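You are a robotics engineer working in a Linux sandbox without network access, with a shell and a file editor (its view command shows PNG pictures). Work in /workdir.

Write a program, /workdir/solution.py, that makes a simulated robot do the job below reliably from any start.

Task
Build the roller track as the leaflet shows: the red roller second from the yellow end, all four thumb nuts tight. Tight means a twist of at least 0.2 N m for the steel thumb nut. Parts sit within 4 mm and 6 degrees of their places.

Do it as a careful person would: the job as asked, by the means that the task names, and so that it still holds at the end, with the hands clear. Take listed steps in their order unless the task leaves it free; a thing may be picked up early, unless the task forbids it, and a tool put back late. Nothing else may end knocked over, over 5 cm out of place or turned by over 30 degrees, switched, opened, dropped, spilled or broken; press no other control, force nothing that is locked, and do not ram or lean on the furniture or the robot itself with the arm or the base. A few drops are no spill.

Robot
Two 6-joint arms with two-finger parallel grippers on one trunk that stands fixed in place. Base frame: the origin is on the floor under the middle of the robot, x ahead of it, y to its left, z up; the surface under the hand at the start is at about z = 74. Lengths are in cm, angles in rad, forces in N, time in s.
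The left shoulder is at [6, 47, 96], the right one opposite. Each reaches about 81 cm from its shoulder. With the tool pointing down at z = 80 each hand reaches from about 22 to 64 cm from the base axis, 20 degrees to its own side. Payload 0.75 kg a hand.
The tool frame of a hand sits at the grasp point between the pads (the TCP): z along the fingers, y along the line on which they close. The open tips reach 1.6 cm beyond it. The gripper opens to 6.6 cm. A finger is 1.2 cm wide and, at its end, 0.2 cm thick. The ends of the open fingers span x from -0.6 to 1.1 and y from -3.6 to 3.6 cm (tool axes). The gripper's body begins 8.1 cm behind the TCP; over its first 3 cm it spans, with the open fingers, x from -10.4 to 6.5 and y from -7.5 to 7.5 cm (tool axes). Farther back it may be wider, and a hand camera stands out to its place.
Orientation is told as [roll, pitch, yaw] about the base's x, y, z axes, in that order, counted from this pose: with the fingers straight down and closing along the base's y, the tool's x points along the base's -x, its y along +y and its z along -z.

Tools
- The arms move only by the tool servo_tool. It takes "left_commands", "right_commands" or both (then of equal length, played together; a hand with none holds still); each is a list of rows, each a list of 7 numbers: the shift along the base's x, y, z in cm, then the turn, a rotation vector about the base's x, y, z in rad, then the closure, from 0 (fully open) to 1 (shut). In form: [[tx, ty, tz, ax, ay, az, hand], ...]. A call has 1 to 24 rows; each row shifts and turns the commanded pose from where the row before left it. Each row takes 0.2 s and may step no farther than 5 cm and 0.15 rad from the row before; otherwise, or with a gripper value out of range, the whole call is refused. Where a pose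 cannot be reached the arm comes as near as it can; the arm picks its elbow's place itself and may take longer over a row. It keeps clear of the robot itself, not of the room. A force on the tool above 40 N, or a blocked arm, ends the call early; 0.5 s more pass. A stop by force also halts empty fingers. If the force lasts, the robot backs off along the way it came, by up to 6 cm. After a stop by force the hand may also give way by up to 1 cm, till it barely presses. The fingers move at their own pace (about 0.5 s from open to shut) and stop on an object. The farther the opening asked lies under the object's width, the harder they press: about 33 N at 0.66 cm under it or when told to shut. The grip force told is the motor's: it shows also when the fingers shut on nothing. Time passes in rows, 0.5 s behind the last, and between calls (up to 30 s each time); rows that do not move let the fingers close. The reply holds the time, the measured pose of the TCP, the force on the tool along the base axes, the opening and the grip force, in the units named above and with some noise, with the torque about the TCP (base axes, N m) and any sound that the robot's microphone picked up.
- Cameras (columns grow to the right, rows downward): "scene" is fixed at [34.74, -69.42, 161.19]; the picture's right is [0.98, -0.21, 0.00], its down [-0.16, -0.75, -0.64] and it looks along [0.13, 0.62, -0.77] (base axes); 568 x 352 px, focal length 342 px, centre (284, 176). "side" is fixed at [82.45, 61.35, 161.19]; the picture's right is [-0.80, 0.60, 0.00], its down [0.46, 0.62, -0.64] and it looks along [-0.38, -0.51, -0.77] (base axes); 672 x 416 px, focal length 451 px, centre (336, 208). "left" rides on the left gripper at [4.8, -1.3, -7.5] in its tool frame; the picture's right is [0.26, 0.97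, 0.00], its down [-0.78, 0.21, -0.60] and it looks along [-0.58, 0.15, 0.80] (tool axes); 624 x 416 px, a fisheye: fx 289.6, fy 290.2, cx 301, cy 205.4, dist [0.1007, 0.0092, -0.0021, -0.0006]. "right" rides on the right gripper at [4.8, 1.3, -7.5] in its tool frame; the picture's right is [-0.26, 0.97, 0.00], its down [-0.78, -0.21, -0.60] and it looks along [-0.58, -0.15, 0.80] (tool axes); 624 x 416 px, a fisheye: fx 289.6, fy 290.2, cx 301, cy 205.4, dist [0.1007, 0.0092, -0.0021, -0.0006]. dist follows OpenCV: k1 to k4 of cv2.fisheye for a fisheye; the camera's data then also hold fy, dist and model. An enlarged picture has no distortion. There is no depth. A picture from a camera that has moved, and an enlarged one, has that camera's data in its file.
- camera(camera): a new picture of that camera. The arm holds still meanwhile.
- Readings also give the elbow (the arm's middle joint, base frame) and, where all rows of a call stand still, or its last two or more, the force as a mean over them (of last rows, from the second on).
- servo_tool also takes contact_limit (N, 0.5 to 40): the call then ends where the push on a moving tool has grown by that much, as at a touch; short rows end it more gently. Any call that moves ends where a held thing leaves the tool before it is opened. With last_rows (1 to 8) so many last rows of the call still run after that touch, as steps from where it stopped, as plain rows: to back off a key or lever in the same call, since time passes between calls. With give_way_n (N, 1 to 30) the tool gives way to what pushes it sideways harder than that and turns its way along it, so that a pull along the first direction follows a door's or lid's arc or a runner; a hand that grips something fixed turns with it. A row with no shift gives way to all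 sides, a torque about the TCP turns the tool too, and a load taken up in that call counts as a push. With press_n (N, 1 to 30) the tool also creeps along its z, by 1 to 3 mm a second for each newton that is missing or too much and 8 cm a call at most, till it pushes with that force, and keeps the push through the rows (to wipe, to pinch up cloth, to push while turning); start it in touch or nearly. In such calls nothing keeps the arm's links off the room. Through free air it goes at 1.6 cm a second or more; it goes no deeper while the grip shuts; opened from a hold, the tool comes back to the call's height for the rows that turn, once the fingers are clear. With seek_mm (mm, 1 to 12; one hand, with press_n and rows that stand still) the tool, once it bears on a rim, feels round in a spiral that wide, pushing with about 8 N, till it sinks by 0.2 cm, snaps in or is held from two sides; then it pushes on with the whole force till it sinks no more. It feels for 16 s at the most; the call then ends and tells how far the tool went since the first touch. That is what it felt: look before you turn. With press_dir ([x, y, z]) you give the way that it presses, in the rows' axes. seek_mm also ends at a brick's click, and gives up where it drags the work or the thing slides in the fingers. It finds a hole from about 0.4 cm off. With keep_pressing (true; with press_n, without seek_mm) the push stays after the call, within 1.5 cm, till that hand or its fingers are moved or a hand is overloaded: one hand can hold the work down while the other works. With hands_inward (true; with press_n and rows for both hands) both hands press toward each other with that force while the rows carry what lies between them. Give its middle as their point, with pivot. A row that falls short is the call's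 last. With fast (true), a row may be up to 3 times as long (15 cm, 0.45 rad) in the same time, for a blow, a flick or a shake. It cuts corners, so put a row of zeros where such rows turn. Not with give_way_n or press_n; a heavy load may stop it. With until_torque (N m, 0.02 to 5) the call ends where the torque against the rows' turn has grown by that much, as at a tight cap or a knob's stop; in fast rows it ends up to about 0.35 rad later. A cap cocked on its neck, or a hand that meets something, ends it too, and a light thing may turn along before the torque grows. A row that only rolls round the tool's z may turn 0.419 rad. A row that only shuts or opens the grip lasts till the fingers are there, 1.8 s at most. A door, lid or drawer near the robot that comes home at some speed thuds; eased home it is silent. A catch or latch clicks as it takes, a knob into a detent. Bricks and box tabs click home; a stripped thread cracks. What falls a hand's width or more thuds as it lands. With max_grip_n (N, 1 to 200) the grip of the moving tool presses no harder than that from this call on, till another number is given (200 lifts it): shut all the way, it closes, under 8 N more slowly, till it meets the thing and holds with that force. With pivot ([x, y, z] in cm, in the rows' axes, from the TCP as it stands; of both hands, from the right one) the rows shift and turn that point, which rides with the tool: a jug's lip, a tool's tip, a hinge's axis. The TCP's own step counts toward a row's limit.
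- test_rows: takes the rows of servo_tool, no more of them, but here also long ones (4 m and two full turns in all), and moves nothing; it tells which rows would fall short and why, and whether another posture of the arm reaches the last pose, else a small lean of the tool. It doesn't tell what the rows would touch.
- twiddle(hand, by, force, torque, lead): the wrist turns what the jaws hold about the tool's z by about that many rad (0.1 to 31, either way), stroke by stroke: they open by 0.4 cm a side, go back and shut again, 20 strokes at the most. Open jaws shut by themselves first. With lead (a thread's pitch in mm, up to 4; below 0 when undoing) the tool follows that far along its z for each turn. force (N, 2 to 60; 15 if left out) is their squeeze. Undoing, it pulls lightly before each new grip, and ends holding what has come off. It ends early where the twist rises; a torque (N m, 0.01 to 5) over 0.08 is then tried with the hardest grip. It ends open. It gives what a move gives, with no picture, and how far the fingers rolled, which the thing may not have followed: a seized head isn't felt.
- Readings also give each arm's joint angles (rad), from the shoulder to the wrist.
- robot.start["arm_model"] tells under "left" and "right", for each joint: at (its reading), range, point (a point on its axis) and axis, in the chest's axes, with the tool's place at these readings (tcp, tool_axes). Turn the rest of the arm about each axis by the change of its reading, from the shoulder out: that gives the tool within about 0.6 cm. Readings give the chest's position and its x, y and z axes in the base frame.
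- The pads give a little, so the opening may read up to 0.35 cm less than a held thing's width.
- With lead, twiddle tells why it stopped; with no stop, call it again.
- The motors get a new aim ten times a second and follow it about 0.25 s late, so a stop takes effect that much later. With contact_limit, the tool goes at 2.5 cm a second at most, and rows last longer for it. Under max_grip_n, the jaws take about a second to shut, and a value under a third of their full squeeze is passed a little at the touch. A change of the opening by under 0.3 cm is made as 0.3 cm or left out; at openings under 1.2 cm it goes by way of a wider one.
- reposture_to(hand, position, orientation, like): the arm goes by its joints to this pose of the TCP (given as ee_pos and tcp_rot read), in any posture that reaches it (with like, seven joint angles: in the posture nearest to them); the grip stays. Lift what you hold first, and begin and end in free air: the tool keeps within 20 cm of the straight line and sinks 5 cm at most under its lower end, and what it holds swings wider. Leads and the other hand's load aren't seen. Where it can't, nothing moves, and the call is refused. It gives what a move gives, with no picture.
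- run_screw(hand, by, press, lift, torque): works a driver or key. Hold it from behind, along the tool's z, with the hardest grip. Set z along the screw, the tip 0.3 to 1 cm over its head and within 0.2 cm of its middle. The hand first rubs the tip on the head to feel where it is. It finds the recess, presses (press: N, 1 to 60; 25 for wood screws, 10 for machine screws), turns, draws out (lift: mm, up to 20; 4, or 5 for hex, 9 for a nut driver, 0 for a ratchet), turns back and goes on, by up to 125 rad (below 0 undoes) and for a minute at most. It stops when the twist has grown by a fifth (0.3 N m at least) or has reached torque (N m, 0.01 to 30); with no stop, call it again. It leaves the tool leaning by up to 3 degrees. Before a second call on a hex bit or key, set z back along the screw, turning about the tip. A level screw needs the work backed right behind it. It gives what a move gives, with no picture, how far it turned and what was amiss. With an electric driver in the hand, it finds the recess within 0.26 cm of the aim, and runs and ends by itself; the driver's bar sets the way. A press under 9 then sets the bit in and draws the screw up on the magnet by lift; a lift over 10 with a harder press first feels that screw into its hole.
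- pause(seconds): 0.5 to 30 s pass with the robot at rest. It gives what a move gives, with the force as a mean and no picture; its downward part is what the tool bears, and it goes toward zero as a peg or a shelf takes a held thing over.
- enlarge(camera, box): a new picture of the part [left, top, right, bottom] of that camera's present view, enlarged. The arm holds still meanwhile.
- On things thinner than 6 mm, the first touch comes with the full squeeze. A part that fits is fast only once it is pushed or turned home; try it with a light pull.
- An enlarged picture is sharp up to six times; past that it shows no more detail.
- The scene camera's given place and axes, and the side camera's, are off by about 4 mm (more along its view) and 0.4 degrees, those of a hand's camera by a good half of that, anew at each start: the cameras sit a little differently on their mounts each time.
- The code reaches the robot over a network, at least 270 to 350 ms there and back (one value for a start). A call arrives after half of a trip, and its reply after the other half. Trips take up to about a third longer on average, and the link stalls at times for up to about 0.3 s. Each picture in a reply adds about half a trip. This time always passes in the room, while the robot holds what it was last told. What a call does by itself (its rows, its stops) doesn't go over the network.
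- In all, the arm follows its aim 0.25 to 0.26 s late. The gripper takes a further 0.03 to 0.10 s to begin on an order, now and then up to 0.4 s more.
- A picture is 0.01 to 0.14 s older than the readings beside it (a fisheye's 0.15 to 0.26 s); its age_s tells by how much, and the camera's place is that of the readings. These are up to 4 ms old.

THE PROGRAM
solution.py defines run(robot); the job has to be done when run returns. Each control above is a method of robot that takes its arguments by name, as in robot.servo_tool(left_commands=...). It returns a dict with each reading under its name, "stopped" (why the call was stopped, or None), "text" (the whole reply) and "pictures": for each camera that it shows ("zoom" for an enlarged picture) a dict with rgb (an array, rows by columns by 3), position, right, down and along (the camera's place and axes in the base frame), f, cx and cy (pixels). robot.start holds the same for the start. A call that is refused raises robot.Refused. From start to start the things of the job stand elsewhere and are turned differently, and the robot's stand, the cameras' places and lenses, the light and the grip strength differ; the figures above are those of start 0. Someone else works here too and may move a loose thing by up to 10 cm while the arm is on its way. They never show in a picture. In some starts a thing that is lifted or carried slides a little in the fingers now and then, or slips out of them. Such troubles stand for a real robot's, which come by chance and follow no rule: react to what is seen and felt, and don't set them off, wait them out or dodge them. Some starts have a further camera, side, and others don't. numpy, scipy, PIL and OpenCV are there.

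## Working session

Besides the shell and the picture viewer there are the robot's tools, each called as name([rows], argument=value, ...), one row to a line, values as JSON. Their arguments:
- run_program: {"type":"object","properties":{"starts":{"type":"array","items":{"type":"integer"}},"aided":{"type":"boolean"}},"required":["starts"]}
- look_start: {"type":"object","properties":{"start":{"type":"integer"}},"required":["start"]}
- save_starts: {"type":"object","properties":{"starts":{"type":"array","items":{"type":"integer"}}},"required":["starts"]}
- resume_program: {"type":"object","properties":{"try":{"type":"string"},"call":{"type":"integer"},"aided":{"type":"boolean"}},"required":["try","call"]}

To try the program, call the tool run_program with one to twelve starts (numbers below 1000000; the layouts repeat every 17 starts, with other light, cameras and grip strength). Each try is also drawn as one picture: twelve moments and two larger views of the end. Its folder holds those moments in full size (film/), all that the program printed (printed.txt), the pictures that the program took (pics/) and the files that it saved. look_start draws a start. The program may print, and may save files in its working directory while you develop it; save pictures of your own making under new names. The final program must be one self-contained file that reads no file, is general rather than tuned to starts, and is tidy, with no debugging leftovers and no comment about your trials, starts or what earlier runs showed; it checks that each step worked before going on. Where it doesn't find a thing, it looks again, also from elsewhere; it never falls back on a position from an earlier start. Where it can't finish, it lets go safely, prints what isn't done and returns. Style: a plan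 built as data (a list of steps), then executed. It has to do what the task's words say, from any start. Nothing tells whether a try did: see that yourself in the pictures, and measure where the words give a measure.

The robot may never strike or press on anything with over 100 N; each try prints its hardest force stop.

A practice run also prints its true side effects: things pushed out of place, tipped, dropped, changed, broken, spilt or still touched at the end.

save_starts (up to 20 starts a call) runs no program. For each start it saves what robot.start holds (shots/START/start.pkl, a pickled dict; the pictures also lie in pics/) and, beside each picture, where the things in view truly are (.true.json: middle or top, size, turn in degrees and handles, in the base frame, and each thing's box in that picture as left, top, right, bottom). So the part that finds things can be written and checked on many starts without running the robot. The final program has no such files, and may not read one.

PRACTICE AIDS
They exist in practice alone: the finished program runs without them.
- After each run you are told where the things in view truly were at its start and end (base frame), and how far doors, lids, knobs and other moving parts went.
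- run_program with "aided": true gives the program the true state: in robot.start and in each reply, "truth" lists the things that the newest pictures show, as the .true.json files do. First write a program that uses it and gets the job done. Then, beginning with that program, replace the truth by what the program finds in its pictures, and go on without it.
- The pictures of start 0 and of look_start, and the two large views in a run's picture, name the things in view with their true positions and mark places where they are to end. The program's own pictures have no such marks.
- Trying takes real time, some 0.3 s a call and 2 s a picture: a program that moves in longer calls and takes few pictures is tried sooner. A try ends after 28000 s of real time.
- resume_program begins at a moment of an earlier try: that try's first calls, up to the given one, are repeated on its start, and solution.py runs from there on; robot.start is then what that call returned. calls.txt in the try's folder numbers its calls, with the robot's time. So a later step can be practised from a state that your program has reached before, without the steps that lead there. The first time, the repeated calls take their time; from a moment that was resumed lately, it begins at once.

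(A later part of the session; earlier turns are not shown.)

run_program(starts=[307,308,309,310,311,312,313,314,315,316,317,318], aided=true)

```text
start 307: the program ran to its end; ended at 1767 s after 1063 calls; force stops 0; side effects: none; picture: runs/021_start307/film.png
truly, at the start (base frame, cm): track frame middle [59.6, -2.6, 78.0], turned -86.0 degrees; plain roller middle [58.6, 33.8, 76.1], turned -93.0 degrees; plain roller middle [58.3, 27.8, 76.1], turned -93.0 degrees; plain roller middle [51.0, -29.6, 76.1], turned -83.0 degrees; plain roller middle [51.8, -35.6, 76.1], turned -83.0 degrees; brake roller middle [57.9, 21.9, 76.1], turned -93.0 degrees; plain roller middle [52.5, -41.5, 76.1], turned -83.0 degrees; guide rail middle [34.8, -6.0, 75.1], turned 94.0 degrees; guide rail middle [40.0, -4.0, 75.1], turned -90.0 degrees; end stop middle [36.2, 17.2, 76.3], turned 87.0 degrees; entry block middle [37.0, 28.5, 75.3], turned -39.0 degrees; steel thumb nut middle [39.1, -32.6, 74.7], turned -38.0 degrees; steel thumb nut middle [39.8, -40.0, 74.7], turned -12.0 degrees; steel thumb nut middle [45.6, -19.0, 74.7], turned -77.0 degrees; steel thumb nut middle [55.6, -53.3, 74.7], turned 140.0 degrees; roller rest middle [51.8, -35.6, 74.5], turned -83.0 degrees
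truly, at the end (base frame, cm): track frame middle [38.7, 0.0, 78.0], turned -90.0 degrees; plain roller middle [38.5, 12.5, 78.2], turned -90.0 degrees; plain roller middle [38.6, 7.5, 78.2], turned -90.0 degrees; plain roller middle [38.8, 2.6, 78.2], turned -90.0 degrees; plain roller middle [38.7, -2.5, 78.2], turned -90.0 degrees; brake roller middle [38.7, -7.5, 78.2], turned -90.0 degrees; plain roller middle [38.7, -12.4, 78.2], turned -90.0 degrees; guide rail middle [47.5, 0.2, 79.9], turned 90.0 degrees; guide rail middle [30.0, -0.1, 79.9], turned -90.0 degrees; end stop middle [38.8, -15.8, 79.3], turned -90.0 degrees; entry block middle [38.6, 15.8, 78.3], turned -90.0 degrees; steel thumb nut middle [29.9, 10.0, 82.3], turned -15.0 degrees; steel thumb nut middle [39.8, -40.0, 74.7], turned -12.0 degrees; steel thumb nut middle [48.3, 43.6, 74.7], turned -15.0 degrees; steel thumb nut middle [55.6, -53.3, 74.7], turned 140.0 degrees; roller rest middle [51.8, -35.7, 74.5], turned -82.0 degrees
lay each thumb nut ready: the thumb nut is not seen in the hand
lay each thumb nut ready: the thumb nut is not seen in the hand
lay each thumb nut ready: the thumb nut is not seen in the hand
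lay each thumb nut ready: the thumb nut is not seen in the hand
mount thumb nut 1: the thumb nut does not go in
mount thumb nut 1: the thumb nut is not seen in the hand
tighten thumb nut 1: a call was refused: the rows must be a list of 1 to 24 entries
tighten thumb nut 1: a call was refused: the rows must be a list of 1 to 24 entries
tighten thumb nut 1: a call was refused: the rows must be a list of 1 to 24 entries
tighten thumb nut 1: a call was refused: the rows must be a list of 1 to 24 entries
tighten thumb nut 1: a call was refused: the rows must be a list of 1 to 24 entries
Not done: tighten thumb nut 1; mount thumb nut 2; tighten thumb nut 2; mount thumb nut 3; tighten thumb nut 3; mount thumb nut 4; tighten thumb nut 4; check the track
end real 2630 cpu 118 calls 1058

start 308: the program ran to its end; ended at 654 s after 399 calls; force stops 0; side effects: rt roller0 on the floor; picture: runs/021_start308/film.png
truly, at the start (base frame, cm): track frame middle [49.4, 11.1, 78.0], turned -94.0 degrees; plain roller middle [56.0, 59.5, 75.5], turned 106.0 degrees; plain roller middle [52.6, 41.9, 76.1], turned -88.0 degrees; plain roller middle [51.1, -14.9, 76.1], turned -83.0 degrees; plain roller middle [51.8, -20.9, 76.1], turned -83.0 degrees; brake roller middle [52.8, 35.9, 76.1], turned -88.0 degrees; plain roller middle [52.6, -26.8, 76.1], turned -83.0 degrees; guide rail middle [31.1, 13.2, 75.1], turned -89.0 degrees; guide rail middle [35.0, 11.0, 75.1], turned -90.0 degrees; end stop middle [37.9, 39.8, 76.3], turned 144.0 degrees; entry block middle [29.5, 43.7, 75.3], turned 6.0 degrees; steel thumb nut middle [26.6, 1.2, 74.7], turned -9.0 degrees; steel thumb nut middle [51.0, -34.0, 74.7], turned 86.0 degrees; steel thumb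 nut middle [38.4, -14.6, 74.7], turned 21.0 degrees; steel thumb nut middle [38.9, -19.8, 74.7], turned -31.0 degrees; roller rest middle [51.8, -20.9, 74.5], turned -83.0 degrees
truly, at the end (base frame, cm): track frame middle [49.4, 11.1, 78.0], turned -94.0 degrees; plain roller middle [52.6, 42.0, 76.1], turned -88.0 degrees; plain roller middle [36.4, -46.6, 75.5], turned -90.0 degrees; plain roller middle [51.8, -20.9, 76.1], turned -83.0 degrees; brake roller middle [52.8, 35.9, 76.1], turned -88.0 degrees; plain roller middle [52.6, -26.8, 76.1], turned -83.0 degrees; guide rail middle [41.0, 60.1, 75.1], turned 30.0 degrees; guide rail middle [42.0, -39.1, 75.1], turned 150.0 degrees; end stop middle [36.2, -25.6, 76.3], turned -90.0 degrees; entry block middle [29.5, 43.7, 75.3], turned 6.0 degrees; steel thumb nut middle [40.0, 44.9, 74.7], turned 48.0 degrees; steel thumb nut middle [51.0, -34.0, 74.7], turned 86.0 degrees; steel thumb nut middle [28.9, 32.8, 74.7], turned 45.0 degrees; steel thumb nut middle [38.9, -19.8, 74.7], turned -31.0 degrees; roller rest middle [52.6, 41.9, 74.5], turned -88.0 degrees; roller rest middle [51.8, -20.8, 74.5], turned -83.0 degrees
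lay each thumb nut ready: a move was stopped: stopped in row 11 (left hand): the held thing left the tool; the commanded pose is now the measured one
lay each plain roller ready: the plain roller cannot be brought within reach
lay each plain roller ready: the plain roller cannot be brought within reach
lay each plain roller ready: the plain roller cannot be brought within reach
lay each plain roller ready: the plain roller cannot be brought within reach
lay each plain roller ready: the plain roller cannot be brought within reach
Not done: find a way for the frame; lay each rail ready; lay each end stop ready; lay each entry block ready; lay each thumb nut ready; lay each red roller ready; lay each plain roller ready; draw the frame nearer; mount red roller 1; mount plain roller 1; mount plain roller 2; mount plain roller 3; mount plain roller 4; mount plain roller 5; mount end stop 1; mount entry block 1; mount rail 1; mount rail 2; mount thumb nut 1; tighten thumb nut 1; mount thumb nut 2; tighten thumb nut 2; mount thumb nut 3; tighten thumb nut 3; mount thumb nut 4; tighten thumb nut 4; check the track
end real 1028 cpu 90 calls 399

start 309: the program ran to its end; ended at 1979 s after 1016 calls; force stops 0; side effects: none; picture: runs/021_start309/film.png
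truly, at the start (base frame, cm): track frame middle [52.4, 2.8, 78.0], turned 87.0 degrees; plain roller middle [55.9, 44.1, 75.5], turned -99.0 degrees; plain roller middle [49.2, 30.8, 76.1], turned -92.0 degrees; plain roller middle [55.4, -23.2, 76.1], turned -108.0 degrees; plain roller middle [53.5, -28.9, 76.1], turned -108.0 degrees; brake roller middle [49.1, 24.8, 76.1], turned -92.0 degrees; plain roller middle [51.7, -34.6, 76.1], turned -108.0 degrees; guide rail middle [27.5, 1.8, 75.1], turned -91.0 degrees; guide rail middle [34.4, 2.6, 75.1], turned -86.0 degrees; end stop middle [36.0, 27.5, 76.3], turned -8.0 degrees; entry block middle [28.8, 33.5, 75.3], turned 15.0 degrees; steel thumb nut middle [38.3, -27.4, 74.7], turned 64.0 degrees; steel thumb nut middle [31.0, -37.5, 74.7], turned -32.0 degrees; steel thumb nut middle [32.2, -21.1, 74.7], turned 178.0 degrees; steel thumb nut middle [53.3, -43.8, 74.7], turned -54.0 degrees; roller rest middle [53.5, -28.9, 74.5], turned -108.0 degrees
truly, at the end (base frame, cm): track frame middle [34.0, -0.1, 78.0], turned 90.0 degrees; plain roller middle [34.0, 12.3, 78.2], turned -90.0 degrees; plain roller middle [34.2, 2.3, 78.2], turned -90.0 degrees; plain roller middle [34.0, -2.6, 78.2], turned -90.0 degrees; plain roller middle [34.1, -7.6, 78.2], turned -90.0 degrees; brake roller middle [34.1, 7.3, 78.2], turned -90.0 degrees; plain roller middle [34.1, -12.6, 78.2], turned -90.0 degrees; guide rail middle [42.8, -0.1, 79.9], turned -90.0 degrees; guide rail middle [25.4, -0.2, 79.9], turned -90.0 degrees; end stop middle [34.0, 15.6, 79.3], turned 91.0 degrees; entry block middle [34.0, -15.9, 78.3], turned -90.0 degrees; steel thumb nut middle [42.7, 9.9, 81.7], turned 82.0 degrees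; steel thumb nut middle [25.3, -10.1, 81.7], turned -22.0 degrees; steel thumb nut middle [25.3, 9.9, 81.7], turned 145.0 degrees; steel thumb nut middle [42.7, -10.1, 81.7], turned -121.0 degrees; roller rest middle [49.2, 30.8, 74.5], turned -91.0 degrees
lay each thumb nut ready: a move was stopped: stopped in row 7 (right hand): the held thing left the tool; the commanded pose is now the measured one
mount plain roller 3: a move was stopped: stopped in row 5 (right hand): the held thing left the tool; the commanded pose is now the measured one
mount thumb nut 1: the thumb nut is not seen in the hand
free the hands: the thumb nut is not seen in the hand
The roller track is built, and its four thumb nuts are tight.
end real 3021 cpu 96 calls 1016

start 310: the program ran to its end; ended at 922 s after 566 calls; force stops 0; side effects: none; picture: runs/021_start310/film.png
truly, at the start (base frame, cm): track frame middle [53.7, 11.3, 78.0], turned -88.0 degrees; plain roller middle [54.4, 46.3, 76.1], turned -87.0 degrees; plain roller middle [54.7, 40.4, 76.1], turned -87.0 degrees; plain roller middle [63.9, -17.0, 76.1], turned -95.0 degrees; plain roller middle [63.4, -22.9, 76.1], turned -95.0 degrees; brake roller middle [55.0, 34.4, 76.1], turned -87.0 degrees; plain roller middle [62.9, -28.9, 76.1], turned -95.0 degrees; guide rail middle [33.4, 20.4, 75.1], turned -97.0 degrees; guide rail middle [40.4, 3.0, 75.1], turned -90.0 degrees; end stop middle [40.2, 38.5, 76.3], turned 180.0 degrees; entry block middle [59.3, 60.4, 75.3], turned 135.0 degrees; steel thumb nut middle [33.1, -0.2, 74.7], turned -22.0 degrees; steel thumb nut middle [40.1, -18.4, 74.7], turned -18.0 degrees; steel thumb nut middle [34.9, -18.4, 74.7], turned -112.0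 degrees; steel thumb nut middle [35.3, -23.8, 74.7], turned 136.0 degrees; roller rest middle [63.4, -22.9, 74.5], turned -95.0 degrees
truly, at the end (base frame, cm): track frame middle [53.7, 11.3, 78.0], turned -88.0 degrees; plain roller middle [54.4, 46.3, 76.1], turned -87.0 degrees; plain roller middle [54.7, 40.4, 76.1], turned -87.0 degrees; plain roller middle [63.9, -17.0, 76.1], turned -95.0 degrees; plain roller middle [63.4, -22.9, 76.1], turned -95.0 degrees; brake roller middle [55.0, 34.4, 76.1], turned -87.0 degrees; plain roller middle [62.9, -28.9, 76.1], turned -95.0 degrees; guide rail middle [45.2, 58.6, 75.1], turned 30.0 degrees; guide rail middle [54.2, -36.2, 75.1], turned 165.0 degrees; end stop middle [48.2, -25.6, 76.3], turned 120.0 degrees; entry block middle [59.3, 60.4, 75.3], turned 135.0 degrees; steel thumb nut middle [36.0, 30.0, 74.7], turned 10.0 degrees; steel thumb nut middle [37.9, 46.5, 74.7], turned 74.0 degrees; steel thumb nut middle [46.8, -43.6, 74.7], turned -171.0 degrees; steel thumb nut middle [35.3, -23.8, 74.7], turned 136.0 degrees; roller rest middle [54.7, 40.4, 74.5], turned -87.0 degrees
find a way for the frame: there is no room to draw the frame nearer
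find a way for the frame: there is no room to draw the frame nearer
draw the frame nearer: not found: end stop
find the frame and the parts: not found: end stop
find the frame and the parts: not found: end stop
find the frame and the parts: not found: end stop
find the frame and the parts: not found: end stop
find the frame and the parts: not found: end stop
Not done: find a way for the frame; lay each rail ready; lay each end stop ready; lay each entry block ready; lay each thumb nut ready; lay each red roller ready; lay each plain roller ready; draw the frame nearer; mount red roller 1; mount plain roller 1; mount plain roller 2; mount plain roller 3; mount plain roller 4; mount plain roller 5; mount end stop 1; mount entry block 1; mount rail 1; mount rail 2; mount thumb nut 1; tighten thumb nut 1; mount thumb nut 2; tighten thumb nut 2; mount thumb nut 3; tighten thumb nut 3; mount thumb nut 4; tighten thumb nut 4; check the track
end real 1496 cpu 153 calls 566

start 311: the program ran to its end; ended at 2148 s after 1117 calls; force stops 1, the hardest at 48 N; side effects: none; picture: runs/021_start311/film.png
truly, at the start (base frame, cm): track frame middle [53.3, -5.5, 78.0], turned -89.0 degrees; plain roller middle [48.1, 44.3, 75.5], turned 10.0 degrees; plain roller middle [56.7, 22.5, 76.1], turned -87.0 degrees; plain roller middle [59.5, -29.3, 76.1], turned -109.0 degrees; plain roller middle [57.5, -35.0, 76.1], turned -109.0 degrees; brake roller middle [57.0, 16.6, 76.1], turned -87.0 degrees; plain roller middle [55.5, -40.7, 76.1], turned -109.0 degrees; guide rail middle [33.8, -1.5, 75.1], turned 88.0 degrees; guide rail middle [39.2, -4.5, 75.1], turned -90.0 degrees; end stop middle [41.5, 21.5, 76.3], turned -164.0 degrees;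 entry block middle [31.9, 25.2, 75.3], turned 9.0 degrees; steel thumb nut middle [32.2, -22.1, 74.7], turned 10.0 degrees; steel thumb nut middle [31.8, -35.7, 74.7], turned -140.0 degrees; steel thumb nut middle [38.5, -24.7, 74.7], turned 175.0 degrees; steel thumb nut middle [37.5, -33.2, 74.7], turned -66.0 degrees; roller rest middle [57.5, -35.0, 74.5], turned -109.0 degrees
truly, at the end (base frame, cm): track frame middle [38.1, -0.7, 78.0], turned -93.0 degrees; plain roller middle [38.8, 11.7, 78.2], turned 87.0 degrees; plain roller middle [38.5, 6.8, 78.2], turned -93.0 degrees; plain roller middle [38.0, 1.8, 78.2], turned -93.0 degrees; plain roller middle [38.2, -3.2, 78.2], turned -93.0 degrees; brake roller middle [37.5, -8.2, 78.2], turned -93.0 degrees; plain roller middle [37.3, -13.2, 78.2], turned -93.0 degrees; guide rail middle [46.8, -1.2, 79.9], turned 87.0 degrees; guide rail middle [29.4, -0.3, 79.9], turned -93.0 degrees; end stop middle [37.2, -16.5, 79.3], turned 87.0 degrees; entry block middle [39.0, 15.0, 78.3], turned 87.0 degrees; steel thumb nut middle [29.9, 9.7, 81.7], turned -8.0 degrees; steel thumb nut middle [28.9, -10.2, 81.7], turned 2.0 degrees; steel thumb nut middle [47.3, 8.8, 81.7], turned -155.0 degrees; steel thumb nut middle [46.3, -11.2, 81.7], turned -70.0 degrees; roller rest middle [57.5, -35.0, 74.5], turned -109.0 degrees
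mount thumb nut 3: the thumb nut is not seen in the hand
free the hands: the thumb nut is not seen in the hand
mount thumb nut 3: the thumb nut does not go in
free the hands: a move was stopped: stopped in row 5 (right hand): the force on the tool passed its limit at 48 N (the readings are from after the stop); the commanded pose is now the measured one
mount thumb nut 4: the frame is not where it was
The roller track is built, and its four thumb nuts are tight.
end real 3393 cpu 91 calls 1117

start 312: the program ran to its end; ended at 1703 s after 945 calls; force stops 1, the hardest at 40 N; side effects: none; picture: runs/021_start312/film.png
truly, at the start (base frame, cm): track frame middle [55.1, -3.3, 78.0], turned -81.0 degrees; plain roller middle [48.5, 42.4, 75.5], turned 102.0 degrees; plain roller middle [55.5, 26.0, 76.1], turned -90.0 degrees; plain roller middle [63.2, -27.6, 76.1], turned -81.0 degrees; plain roller middle [64.1, -33.6, 76.1], turned -81.0 degrees; brake roller middle [55.5, 20.0, 76.1], turned -90.0 degrees; plain roller middle [65.1, -39.5, 76.1], turned -81.0 degrees; guide rail middle [31.6, -0.1, 75.1], turned -91.0 degrees; guide rail middle [39.6, -9.9, 75.1], turned -88.0 degrees; end stop middle [43.9, 23.6, 76.3], turned 2.0 degrees; entry block middle [36.7, 26.6, 75.3], turned 148.0 degrees; steel thumb nut middle [38.6, -34.8, 74.7], turned -8.0 degrees; steel thumb nut middle [41.5, -30.5, 74.7], turned -179.0 degrees; steel thumb nut middle [33.1, -27.2, 74.7], turned -151.0 degrees; steel thumb nut middle [49.8, -45.1, 74.7], turned 17.0 degrees; roller rest middle [64.1, -33.6, 74.5], turned -81.0 degrees
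truly, at the end (base frame, cm): track frame middle [38.7, -1.1, 78.0], turned -89.0 degrees; plain roller middle [38.7, 11.4, 78.2], turned 91.0 degrees; plain roller middle [38.8, 6.4, 78.2], turned -89.0 degrees; plain roller middle [38.6, 1.4, 78.2], turned -89.0 degrees; plain roller middle [38.7, -3.5, 78.2], turned -89.0 degrees; brake roller middle [38.6, -8.6, 78.2], turned -89.0 degrees; plain roller middle [38.7, -13.5, 78.2], turned -89.0 degrees; guide rail middle [47.3, -0.9, 79.9], turned -89.0 degrees; guide rail middle [30.0, -1.1, 79.9], turned -89.0 degrees; end stop middle [38.9, -16.8, 79.3], turned -89.0 degrees; entry block middle [38.6, 14.7, 78.3], turned -90.0 degrees; steel thumb nut middle [38.6, -34.8, 74.7], turned -8.0 degrees; steel thumb nut middle [47.3, 9.0, 81.7], turned -136.0 degrees; steel thumb nut middle [29.9, 8.8, 81.7], turned -140.0 degrees; steel thumb nut middle [30.1, -11.2, 82.3], turned 45.0 degrees; roller rest middle [55.5, 25.7, 74.5], turned -89.0 degrees
lay each thumb nut ready: the thumb nut is not seen in the hand
mount thumb nut 3: the thumb nut does not go in
mount thumb nut 3: a move was stopped: stopped in row 12 (right hand): the held thing left the tool; the commanded pose is now the measured one
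mount thumb nut 3: a move was stopped: stopped in row 11 (right hand): the held thing left the tool; the commanded pose is now the measured one
mount thumb nut 3: a move was stopped: stopped in row 12 (right hand): the held thing left the tool; the commanded pose is now the measured one
mount thumb nut 3: a move was stopped: stopped in row 11 (right hand): the force on the tool passed its limit at 40 N (the readings are from after the stop); the commanded pose is now the measured one
Not done: mount thumb nut 3; tighten thumb nut 3; mount thumb nut 4; tighten thumb nut 4; check the track
end real 2615 cpu 77 calls 945

start 313: the program ran to its end; ended at 2330 s after 1243 calls; force stops 1, the hardest at 40 N; side effects: none; picture: runs/021_start313/film.png
truly, at the start (base frame, cm): track frame middle [54.1, 12.1, 78.0], turned -94.0 degrees; plain roller middle [62.2, 57.2, 75.5], turned -75.0 degrees; plain roller middle [49.4, 40.6, 76.1], turned -84.0 degrees; plain roller middle [58.4, -16.2, 76.1], turned -84.0 degrees; plain roller middle [59.0, -22.2, 76.1], turned -84.0 degrees; brake roller middle [49.9, 34.6, 76.1], turned -84.0 degrees; plain roller middle [59.5, -28.1, 76.1], turned -84.0 degrees; guide rail middle [27.6, 11.1, 75.1], turned -91.0 degrees; guide rail middle [37.2, 8.5, 75.1], turned -96.0 degrees; end stop middle [37.7, 37.5, 76.3], turned -4.0 degrees; entry block middle [29.5, 36.8, 75.3], turned -21.0 degrees; steel thumb nut middle [29.7, -21.6, 74.7], turned 176.0 degrees; steel thumb nut middle [36.2, -35.4, 74.7], turned 63.0 degrees; steel thumb nut middle [26.9, -12.1, 74.7], turned 78.0 degrees; steel thumb nut middle [35.2, -26.1, 74.7], turned 59.0 degrees; roller rest middle [59.0, -22.2, 74.5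], turned -84.0 degrees
truly, at the end (base frame, cm): track frame middle [33.6, -0.2, 78.0], turned -89.0 degrees; plain roller middle [33.4, 12.2, 78.2], turned -89.0 degrees; plain roller middle [33.5, 7.2, 78.2], turned -89.0 degrees; plain roller middle [33.4, 2.2, 78.2], turned -89.0 degrees; plain roller middle [33.6, -2.7, 78.2], turned -89.0 degrees; brake roller middle [33.8, -7.7, 78.2], turned -89.0 degrees; plain roller middle [33.8, -12.7, 78.2], turned -89.0 degrees; guide rail middle [42.4, 0.0, 79.9], turned -89.0 degrees; guide rail middle [24.9, -0.3, 79.9], turned -89.0 degrees; end stop middle [33.8, -16.0, 79.3], turned -89.0 degrees; entry block middle [33.4, 15.6, 78.3], turned -89.0 degrees; steel thumb nut middle [42.1, 9.9, 81.7], turned -175.0 degrees; steel thumb nut middle [25.0, -10.4, 81.7], turned 75.0 degrees; steel thumb nut middle [24.7, 9.6, 81.7], turned 126.0 degrees; steel thumb nut middle [42.4, -10.1, 81.7], turned -69.0 degrees; roller rest middle [49.3, 40.5, 74.5], turned -84.0 degrees
lay each plain roller ready: the plain roller cannot be brought within reach
mount rail 1: a move was stopped: stopped in row 6 (right hand): the force on the tool passed its limit at 40 N (the readings are from after the stop); the commanded pose is now the measured one
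mount thumb nut 1: the thumb nut is not seen in the hand
free the hands: the thumb nut is not seen in the hand
mount thumb nut 4: the thumb nut is not seen in the hand
free the hands: the thumb nut is not seen in the hand
The roller track is built, and its four thumb nuts are tight.
end real 3606 cpu 107 calls 1243

start 314: the program ran to its end; ended at 1443 s after 881 calls; force stops 0; side effects: none; picture: runs/021_start314/film.png
truly, at the start (base frame, cm): track frame middle [53.6, 7.6, 78.0], turned -96.0 degrees; plain roller middle [53.4, 44.7, 76.1], turned -95.0 degrees; plain roller middle [52.9, 38.7, 76.1], turned -95.0 degrees; plain roller middle [57.4, -20.0, 76.1], turned -91.0 degrees; plain roller middle [57.3, -26.0, 76.1], turned -91.0 degrees; brake roller middle [52.4, 32.8, 76.1], turned -95.0 degrees; plain roller middle [57.2, -32.0, 76.1], turned -91.0 degrees; guide rail middle [29.9, 5.1, 75.1], turned -87.0 degrees; guide rail middle [37.3, 6.5, 75.1], turned -93.0 degrees; end stop middle [34.6, 31.5, 76.3], turned 94.0 degrees; entry block middle [33.0, 43.2, 75.3], turned 159.0 degrees; steel thumb nut middle [45.1, -15.9, 74.7], turned 102.0 degrees; steel thumb nut middle [26.9, -19.5, 74.7], turned -104.0 degrees; steel thumb nut middle [37.8, -24.8, 74.7], turned -34.0 degrees; steel thumb nut middle [42.4, -34.9, 74.7], turned -48.0 degrees; roller rest middle [52.9, 38.7, 74.5], turned -95.0 degrees
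truly, at the end (base frame, cm): track frame middle [33.4, 0.0, 78.0], turned -89.0 degrees; plain roller middle [33.3, 12.5, 78.2], turned -89.0 degrees; plain roller middle [33.4, 7.5, 78.2], turned -89.0 degrees; plain roller middle [33.3, 2.5, 78.2], turned -89.0 degrees; plain roller middle [33.4, -2.4, 78.2], turned -89.0 degrees; brake roller middle [33.5, -7.5, 78.2], turned -89.0 degrees; plain roller middle [33.6, -12.4, 78.2], turned -89.0 degrees; guide rail middle [24.7, -0.2, 79.9], turned -89.0 degrees; guide rail middle [42.1, 0.1, 79.9], turned -89.0 degrees; end stop middle [33.6, -15.8, 79.3], turned -90.0 degrees; entry block middle [33.2, 15.8, 78.3], turned 91.0 degrees; steel thumb nut middle [24.6, 9.9, 81.7], turned 116.0 degrees; steel thumb nut middle [42.0, 10.1, 82.3], turned -104.0 degrees; steel thumb nut middle [37.8, -24.8, 74.7], turned -34.0 degrees; steel thumb nut middle [42.4, -34.9, 74.7], turned -48.0 degrees; roller rest middle [52.9, 38.7, 74.5], turned -95.0 degrees
mount thumb nut 2: the thumb nut does not go in
mount thumb nut 2: the thumb nut is not where it was
find the frame and the parts: a call was refused: it found no way there; nothing moved
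find the frame and the parts: a call was refused: it found no way there; nothing moved
tighten thumb nut 2: a call was refused: the rows must be a list of 1 to 24 entries
tighten thumb nut 2: a call was refused: the rows must be a list of 1 to 24 entries
tighten thumb nut 2: a call was refused: the rows must be a list of 1 to 24 entries
tighten thumb nut 2: a call was refused: the rows must be a list of 1 to 24 entries
tighten thumb nut 2: a call was refused: the rows must be a list of 1 to 24 entries
Not done: tighten thumb nut 2; mount thumb nut 3; tighten thumb nut 3; mount thumb nut 4; tighten thumb nut 4; check the track
end real 2266 cpu 74 calls 874

start 315: the program ran to its end; ended at 1429 s after 841 calls; force stops 2, the hardest at 40 N; side effects: none; picture: runs/021_start315/film.png
truly, at the start (base frame, cm): track frame middle [52.7, -0.7, 78.0], turned -94.0 degrees; plain roller middle [48.4, 38.2, 76.1], turned -69.0 degrees; plain roller middle [50.5, 32.7, 76.1], turned -69.0 degrees; plain roller middle [57.1, -24.5, 76.1], turned -83.0 degrees; plain roller middle [57.8, -30.4, 76.1], turned -83.0 degrees; brake roller middle [52.7, 27.1, 76.1], turned -69.0 degrees; plain roller middle [58.5, -36.4, 76.1], turned -83.0 degrees; guide rail middle [30.2, 0.4, 75.1], turned -94.0 degrees; guide rail middle [36.6, -0.7, 75.1], turned -85.0 degrees; end stop middle [37.2, 26.2, 76.3], turned 7.0 degrees; entry block middle [31.0, 34.2, 75.3], turned 10.0 degrees; steel thumb nut middle [39.6, -28.1, 74.7], turned -32.0 degrees; steel thumb nut middle [30.6, -38.2, 74.7], turned 141.0 degrees; steel thumb nut middle [34.5, -24.6, 74.7], turned -176.0 degrees; steel thumb nut middle [37.3, -32.8, 74.7], turned 90.0 degrees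; roller rest middle [57.8, -30.4, 74.5], turned -83.0 degrees
truly, at the end (base frame, cm): track frame middle [32.2, 1.6, 78.0], turned -83.0 degrees; plain roller middle [30.9, 13.9, 78.2], turned -83.0 degrees; plain roller middle [31.3, 9.0, 78.2], turned -83.0 degrees; plain roller middle [32.1, 4.0, 78.2], turned -83.0 degrees; plain roller middle [32.6, -0.9, 78.2], turned -83.0 degrees; brake roller middle [33.0, -5.9, 78.2], turned -83.0 degrees; plain roller middle [33.5, -10.8, 78.2], turned -83.0 degrees; guide rail middle [40.8, 2.5, 79.9], turned -83.0 degrees; guide rail middle [23.6, 0.5, 79.9], turned -83.0 degrees; end stop middle [34.1, -14.1, 79.3], turned -83.0 degrees; entry block middle [30.4, 17.2, 78.3], turned 97.0 degrees; steel thumb nut middle [39.7, 12.5, 82.3], turned 81.0 degrees; steel thumb nut middle [30.6, -38.2, 74.7], turned 141.0 degrees; steel thumb nut middle [22.4, 10.5, 81.7], turned -152.0 degrees; steel thumb nut middle [37.3, -32.8, 74.7], turned 90.0 degrees; roller rest middle [50.5, 32.7, 74.5], turned -69.0 degrees
lay each rail ready: something is in the way of the rail
free the hands: a move was stopped: stopped in row 1 (right hand): the force on the tool passed its limit at 40 N (the readings are from after the stop); the commanded pose is now the measured one
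lay each rail ready: a move was stopped: stopped in row 13 (left hand): the held thing left the tool; the commanded pose is now the measured one
mount thumb nut 2: the frame is not where it was
free the hands: a move was stopped: stopped in row 4 (left hand): the force on the tool passed its limit at 40 N (the readings are from after the stop); the commanded pose is now the measured one
mount thumb nut 2: the frame is not where it was
free the hands: a move was stopped: stopped in row 3 (left hand): the held thing left the tool; the commanded pose is now the measured one
mount thumb nut 2: the frame is not where it was
free the hands: a move was stopped: stopped in row 3 (left hand): the held thing left the tool; the commanded pose is now the measured one
mount thumb nut 2: the frame is not where it was
free the hands: a move was stopped: stopped in row 3 (left hand): the held thing left the tool; the commanded pose is now the measured one
mount thumb nut 2: a move was stopped: stopped in row 6 (left hand): the held thing left the tool; the commanded pose is now the measured one
Not done: mount thumb nut 2; tighten thumb nut 2; mount thumb nut 3; tighten thumb nut 3; mount thumb nut 4; tighten thumb nut 4; check the track
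end real 2224 cpu 85 calls 841

start 316: the program ran to its end; ended at 2818 s after 1458 calls; force stops 0; side effects: none; picture: runs/021_start316/film.png
truly, at the start (base frame, cm): track frame middle [49.2, -6.4, 78.0], turned -92.0 degrees; plain roller middle [52.6, 32.1, 76.1], turned -88.0 degrees; plain roller middle [52.8, 26.1, 76.1], turned -88.0 degrees; plain roller middle [51.8, -28.4, 76.1], turned -89.0 degrees; plain roller middle [51.9, -34.4, 76.1], turned -89.0 degrees; brake roller middle [53.1, 20.1, 76.1], turned -88.0 degrees; plain roller middle [56.7, -49.7, 75.5], turned 97.0 degrees; guide rail middle [29.5, -10.9, 75.1], turned -93.0 degrees; guide rail middle [35.9, -5.4, 75.1], turned -91.0 degrees; end stop middle [40.1, 36.8, 76.3], turned 170.0 degrees; entry block middle [34.6, 24.4, 75.3], turned 101.0 degrees; steel thumb nut middle [31.3, -33.7, 74.7], turned -75.0 degrees; steel thumb nut middle [41.4, -41.0, 74.7], turned 121.0 degrees; steel thumb nut middle [39.6, -31.8, 74.7], turned -66.0 degrees; steel thumb nut middle [34.2, -49.4, 74.7], turned 149.0 degrees; roller rest middle [51.9, -34.4, 74.5], turned -89.0 degrees
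truly, at the end (base frame, cm): track frame middle [33.6, -2.7, 78.0], turned -90.0 degrees; plain roller middle [33.7, 9.8, 78.2], turned -90.0 degrees; plain roller middle [33.7, 4.8, 78.2], turned -90.0 degrees; plain roller middle [33.6, -0.2, 78.2], turned -90.0 degrees; plain roller middle [33.6, -5.1, 78.2], turned -90.0 degrees; brake roller middle [33.6, -10.2, 78.2], turned -90.0 degrees; plain roller middle [33.6, -15.1, 78.2], turned 90.0 degrees; guide rail middle [42.2, -2.6, 79.9], turned -90.0 degrees; guide rail middle [24.9, -2.8, 79.9], turned -90.0 degrees; end stop middle [33.7, -18.5, 79.3], turned 90.0 degrees; entry block middle [33.6, 13.1, 78.3], turned 90.0 degrees; steel thumb nut middle [24.9, 7.3, 81.7], turned 118.0 degrees; steel thumb nut middle [24.9, -12.7, 81.7], turned 98.0 degrees; steel thumb nut middle [42.3, 7.3, 81.7], turned 88.0 degrees; steel thumb nut middle [42.3, -12.7, 81.7], turned 168.0 degrees; roller rest middle [51.8, -33.6, 74.5], turned -89.0 degrees
mount plain roller 2: a move was stopped: stopped in row 9 (right hand): the held thing left the tool; the commanded pose is now the measured one
mount thumb nut 1: the thumb nut is not seen in the hand
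free the hands: the thumb nut is not seen in the hand
mount thumb nut 4: the thumb nut is not seen in the hand
free the hands: the thumb nut is not seen in the hand
check the track: the entry block is not in its place
mount entry block 1: the grip on the entry block failed
mount entry block 1: the grip on the entry block failed
mount entry block 1: the entry block is not where it was
mount entry block 1: the grip on the entry block failed
mount entry block 1: the entry block is not where it was
Not done: mount entry block 1; check the track
end real 4167 cpu 166 calls 1458

start 317: the program ran to its end; ended at 2477 s after 1292 calls; force stops 1, the hardest at 46 N; side effects: none; picture: runs/021_start317/film.png
truly, at the start (base frame, cm): track frame middle [57.6, 6.3, 78.0], turned -86.0 degrees; plain roller middle [57.4, 55.7, 75.5], turned -129.0 degrees; plain roller middle [60.7, 36.2, 76.1], turned -87.0 degrees; plain roller middle [64.2, -21.5, 76.1], turned -112.0 degrees; plain roller middle [62.0, -27.1, 76.1], turned -112.0 degrees; brake roller middle [61.0, 30.2, 76.1], turned -87.0 degrees; plain roller middle [59.8, -32.7, 76.1], turned -112.0 degrees; guide rail middle [32.2, 7.6, 75.1], turned -85.0 degrees; guide rail middle [38.5, 6.4, 75.1], turned -91.0 degrees; end stop middle [41.4, 33.2, 76.3], turned 6.0 degrees; entry block middle [43.9, 49.6, 75.3], turned -160.0 degrees; steel thumb nut middle [46.5, -16.3, 74.7], turned -37.0 degrees; steel thumb nut middle [46.9, -23.7, 74.7], turned -129.0 degrees; steel thumb nut middle [35.3, -29.4, 74.7], turned -170.0 degrees; steel thumb nut middle [47.6, -29.1, 74.7], turned -67.0 degrees; roller rest middle [62.0, -27.1, 74.5], turned -112.0 degrees
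truly, at the end (base frame, cm): track frame middle [38.9, -0.4, 78.0], turned -90.0 degrees; plain roller middle [39.1, 12.1, 78.2], turned -90.0 degrees; plain roller middle [39.0, 7.1, 78.2], turned -90.0 degrees; plain roller middle [39.0, 2.1, 78.2], turned -90.0 degrees; plain roller middle [39.0, -2.9, 78.2], turned -90.0 degrees; brake roller middle [38.9, -7.9, 78.2], turned -90.0 degrees; plain roller middle [38.8, -12.9, 78.2], turned -90.0 degrees; guide rail middle [47.7, -0.4, 79.9], turned -90.0 degrees; guide rail middle [30.2, -0.3, 79.9], turned -91.0 degrees; end stop middle [38.8, -16.2, 79.3], turned -91.0 degrees; entry block middle [38.9, 15.4, 78.3], turned -90.0 degrees; steel thumb nut middle [30.2, 9.7, 81.7], turned -30.0 degrees; steel thumb nut middle [47.6, 9.5, 81.7], turned -108.0 degrees; steel thumb nut middle [47.5, -10.5, 81.7], turned 79.0 degrees; steel thumb nut middle [30.1, -10.3, 81.7], turned 94.0 degrees; roller rest middle [60.7, 36.3, 74.5], turned -87.0 degrees
lay each rail ready: a move was stopped: stopped in row 7 (right hand): the held thing left the tool; the commanded pose is now the measured one
lay each rail ready: something is in the way of the rail
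lay each thumb nut ready: a move was stopped: stopped in row 7 (right hand): the held thing left the tool; the commanded pose is now the measured one
mount thumb nut 3: the thumb nut is not seen in the hand
free the hands: the thumb nut is not seen in the hand
mount thumb nut 3: a move was stopped: stopped in row 6 (right hand): the held thing left the tool; the commanded pose is now the measured one
mount thumb nut 3: the thumb nut does not go in
free the hands: something is in the way of the thumb nut
mount thumb nut 3: a move was stopped: stopped in row 4 (right hand): the force on the tool passed its limit at 46 N (the readings are from after the stop); the commanded pose is now the measured one
The roller track is built, and its four thumb nuts are tight.
end real 3956 cpu 126 calls 1292

start 318: the program ran to its end; ended at 4416 s after 1750 calls; force stops 1, the hardest at 40 N; side effects: none; picture: runs/021_start318/film.png
truly, at the start (base frame, cm): track frame middle [49.6, 0.6, 78.0], turned -96.0 degrees; plain roller middle [52.0, 35.3, 76.1], turned -95.0 degrees; plain roller middle [51.5, 29.3, 76.1], turned -95.0 degrees; plain roller middle [54.3, -23.9, 76.1], turned -73.0 degrees; plain roller middle [56.0, -29.7, 76.1], turned -73.0 degrees; brake roller middle [51.0, 23.4, 76.1], turned -95.0 degrees; plain roller middle [57.8, -35.4, 76.1], turned -73.0 degrees; guide rail middle [27.9, 1.3, 75.1], turned -84.0 degrees; guide rail middle [34.5, -0.4, 75.1], turned -93.0 degrees; end stop middle [34.1, 32.1, 76.3], turned 95.0 degrees; entry block middle [38.4, 45.8, 75.3], turned 81.0 degrees; steel thumb nut middle [29.2, -20.8, 74.7], turned -84.0 degrees; steel thumb nut middle [40.1, -37.4, 74.7], turned 30.0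 degrees; steel thumb nut middle [28.1, -30.7, 74.7], turned -152.0 degrees; steel thumb nut middle [51.4, -47.7, 74.7], turned 170.0 degrees; roller rest middle [51.5, 29.3, 74.5], turned -95.0 degrees
truly, at the end (base frame, cm): track frame middle [34.0, 0.5, 78.0], turned -90.0 degrees; plain roller middle [34.1, 12.9, 78.2], turned -90.0 degrees; plain roller middle [34.0, 7.9, 78.2], turned -90.0 degrees; plain roller middle [34.0, 3.0, 78.2], turned -90.0 degrees; plain roller middle [33.9, -2.0, 78.2], turned -90.0 degrees; brake roller middle [34.1, -7.0, 78.2], turned -90.0 degrees; plain roller middle [34.0, -12.0, 78.2], turned -90.0 degrees; guide rail middle [42.7, 0.4, 79.9], turned -90.0 degrees; guide rail middle [25.3, 0.4, 79.9], turned -90.0 degrees; end stop middle [34.0, -15.3, 79.3], turned -90.0 degrees; entry block middle [34.0, 16.2, 78.3], turned 90.0 degrees; steel thumb nut middle [25.3, 10.5, 81.7], turned 175.0 degrees; steel thumb nut middle [40.1, -37.4, 74.7], turned 30.0 degrees; steel thumb nut middle [36.1, 28.3, 74.7], turned -105.0 degrees; steel thumb nut middle [51.4, -47.7, 74.7], turned 170.0 degrees; roller rest middle [51.5, 29.3, 74.5], turned -95.0 degrees
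mount thumb nut 1: the thumb nut does not go in
free the hands: something is in the way of the thumb nut
free the hands: a move was stopped: stopped in row 10 (left hand): the force on the tool passed its limit at 40 N (the readings are from after the stop); the commanded pose is now the measured one
tighten thumb nut 1: the thumb nut does not get tight
tighten thumb nut 1: the thumb nut does not get tight
tighten thumb nut 1: the thumb nut does not get tight
tighten thumb nut 1: the thumb nut does not get tight
tighten thumb nut 1: the thumb nut does not get tight
Not done: tighten thumb nut 1; mount thumb nut 2; tighten thumb nut 2; mount thumb nut 3; tighten thumb nut 3; mount thumb nut 4; tighten thumb nut 4; check the track
end real 6081 cpu 74 calls 1750
```

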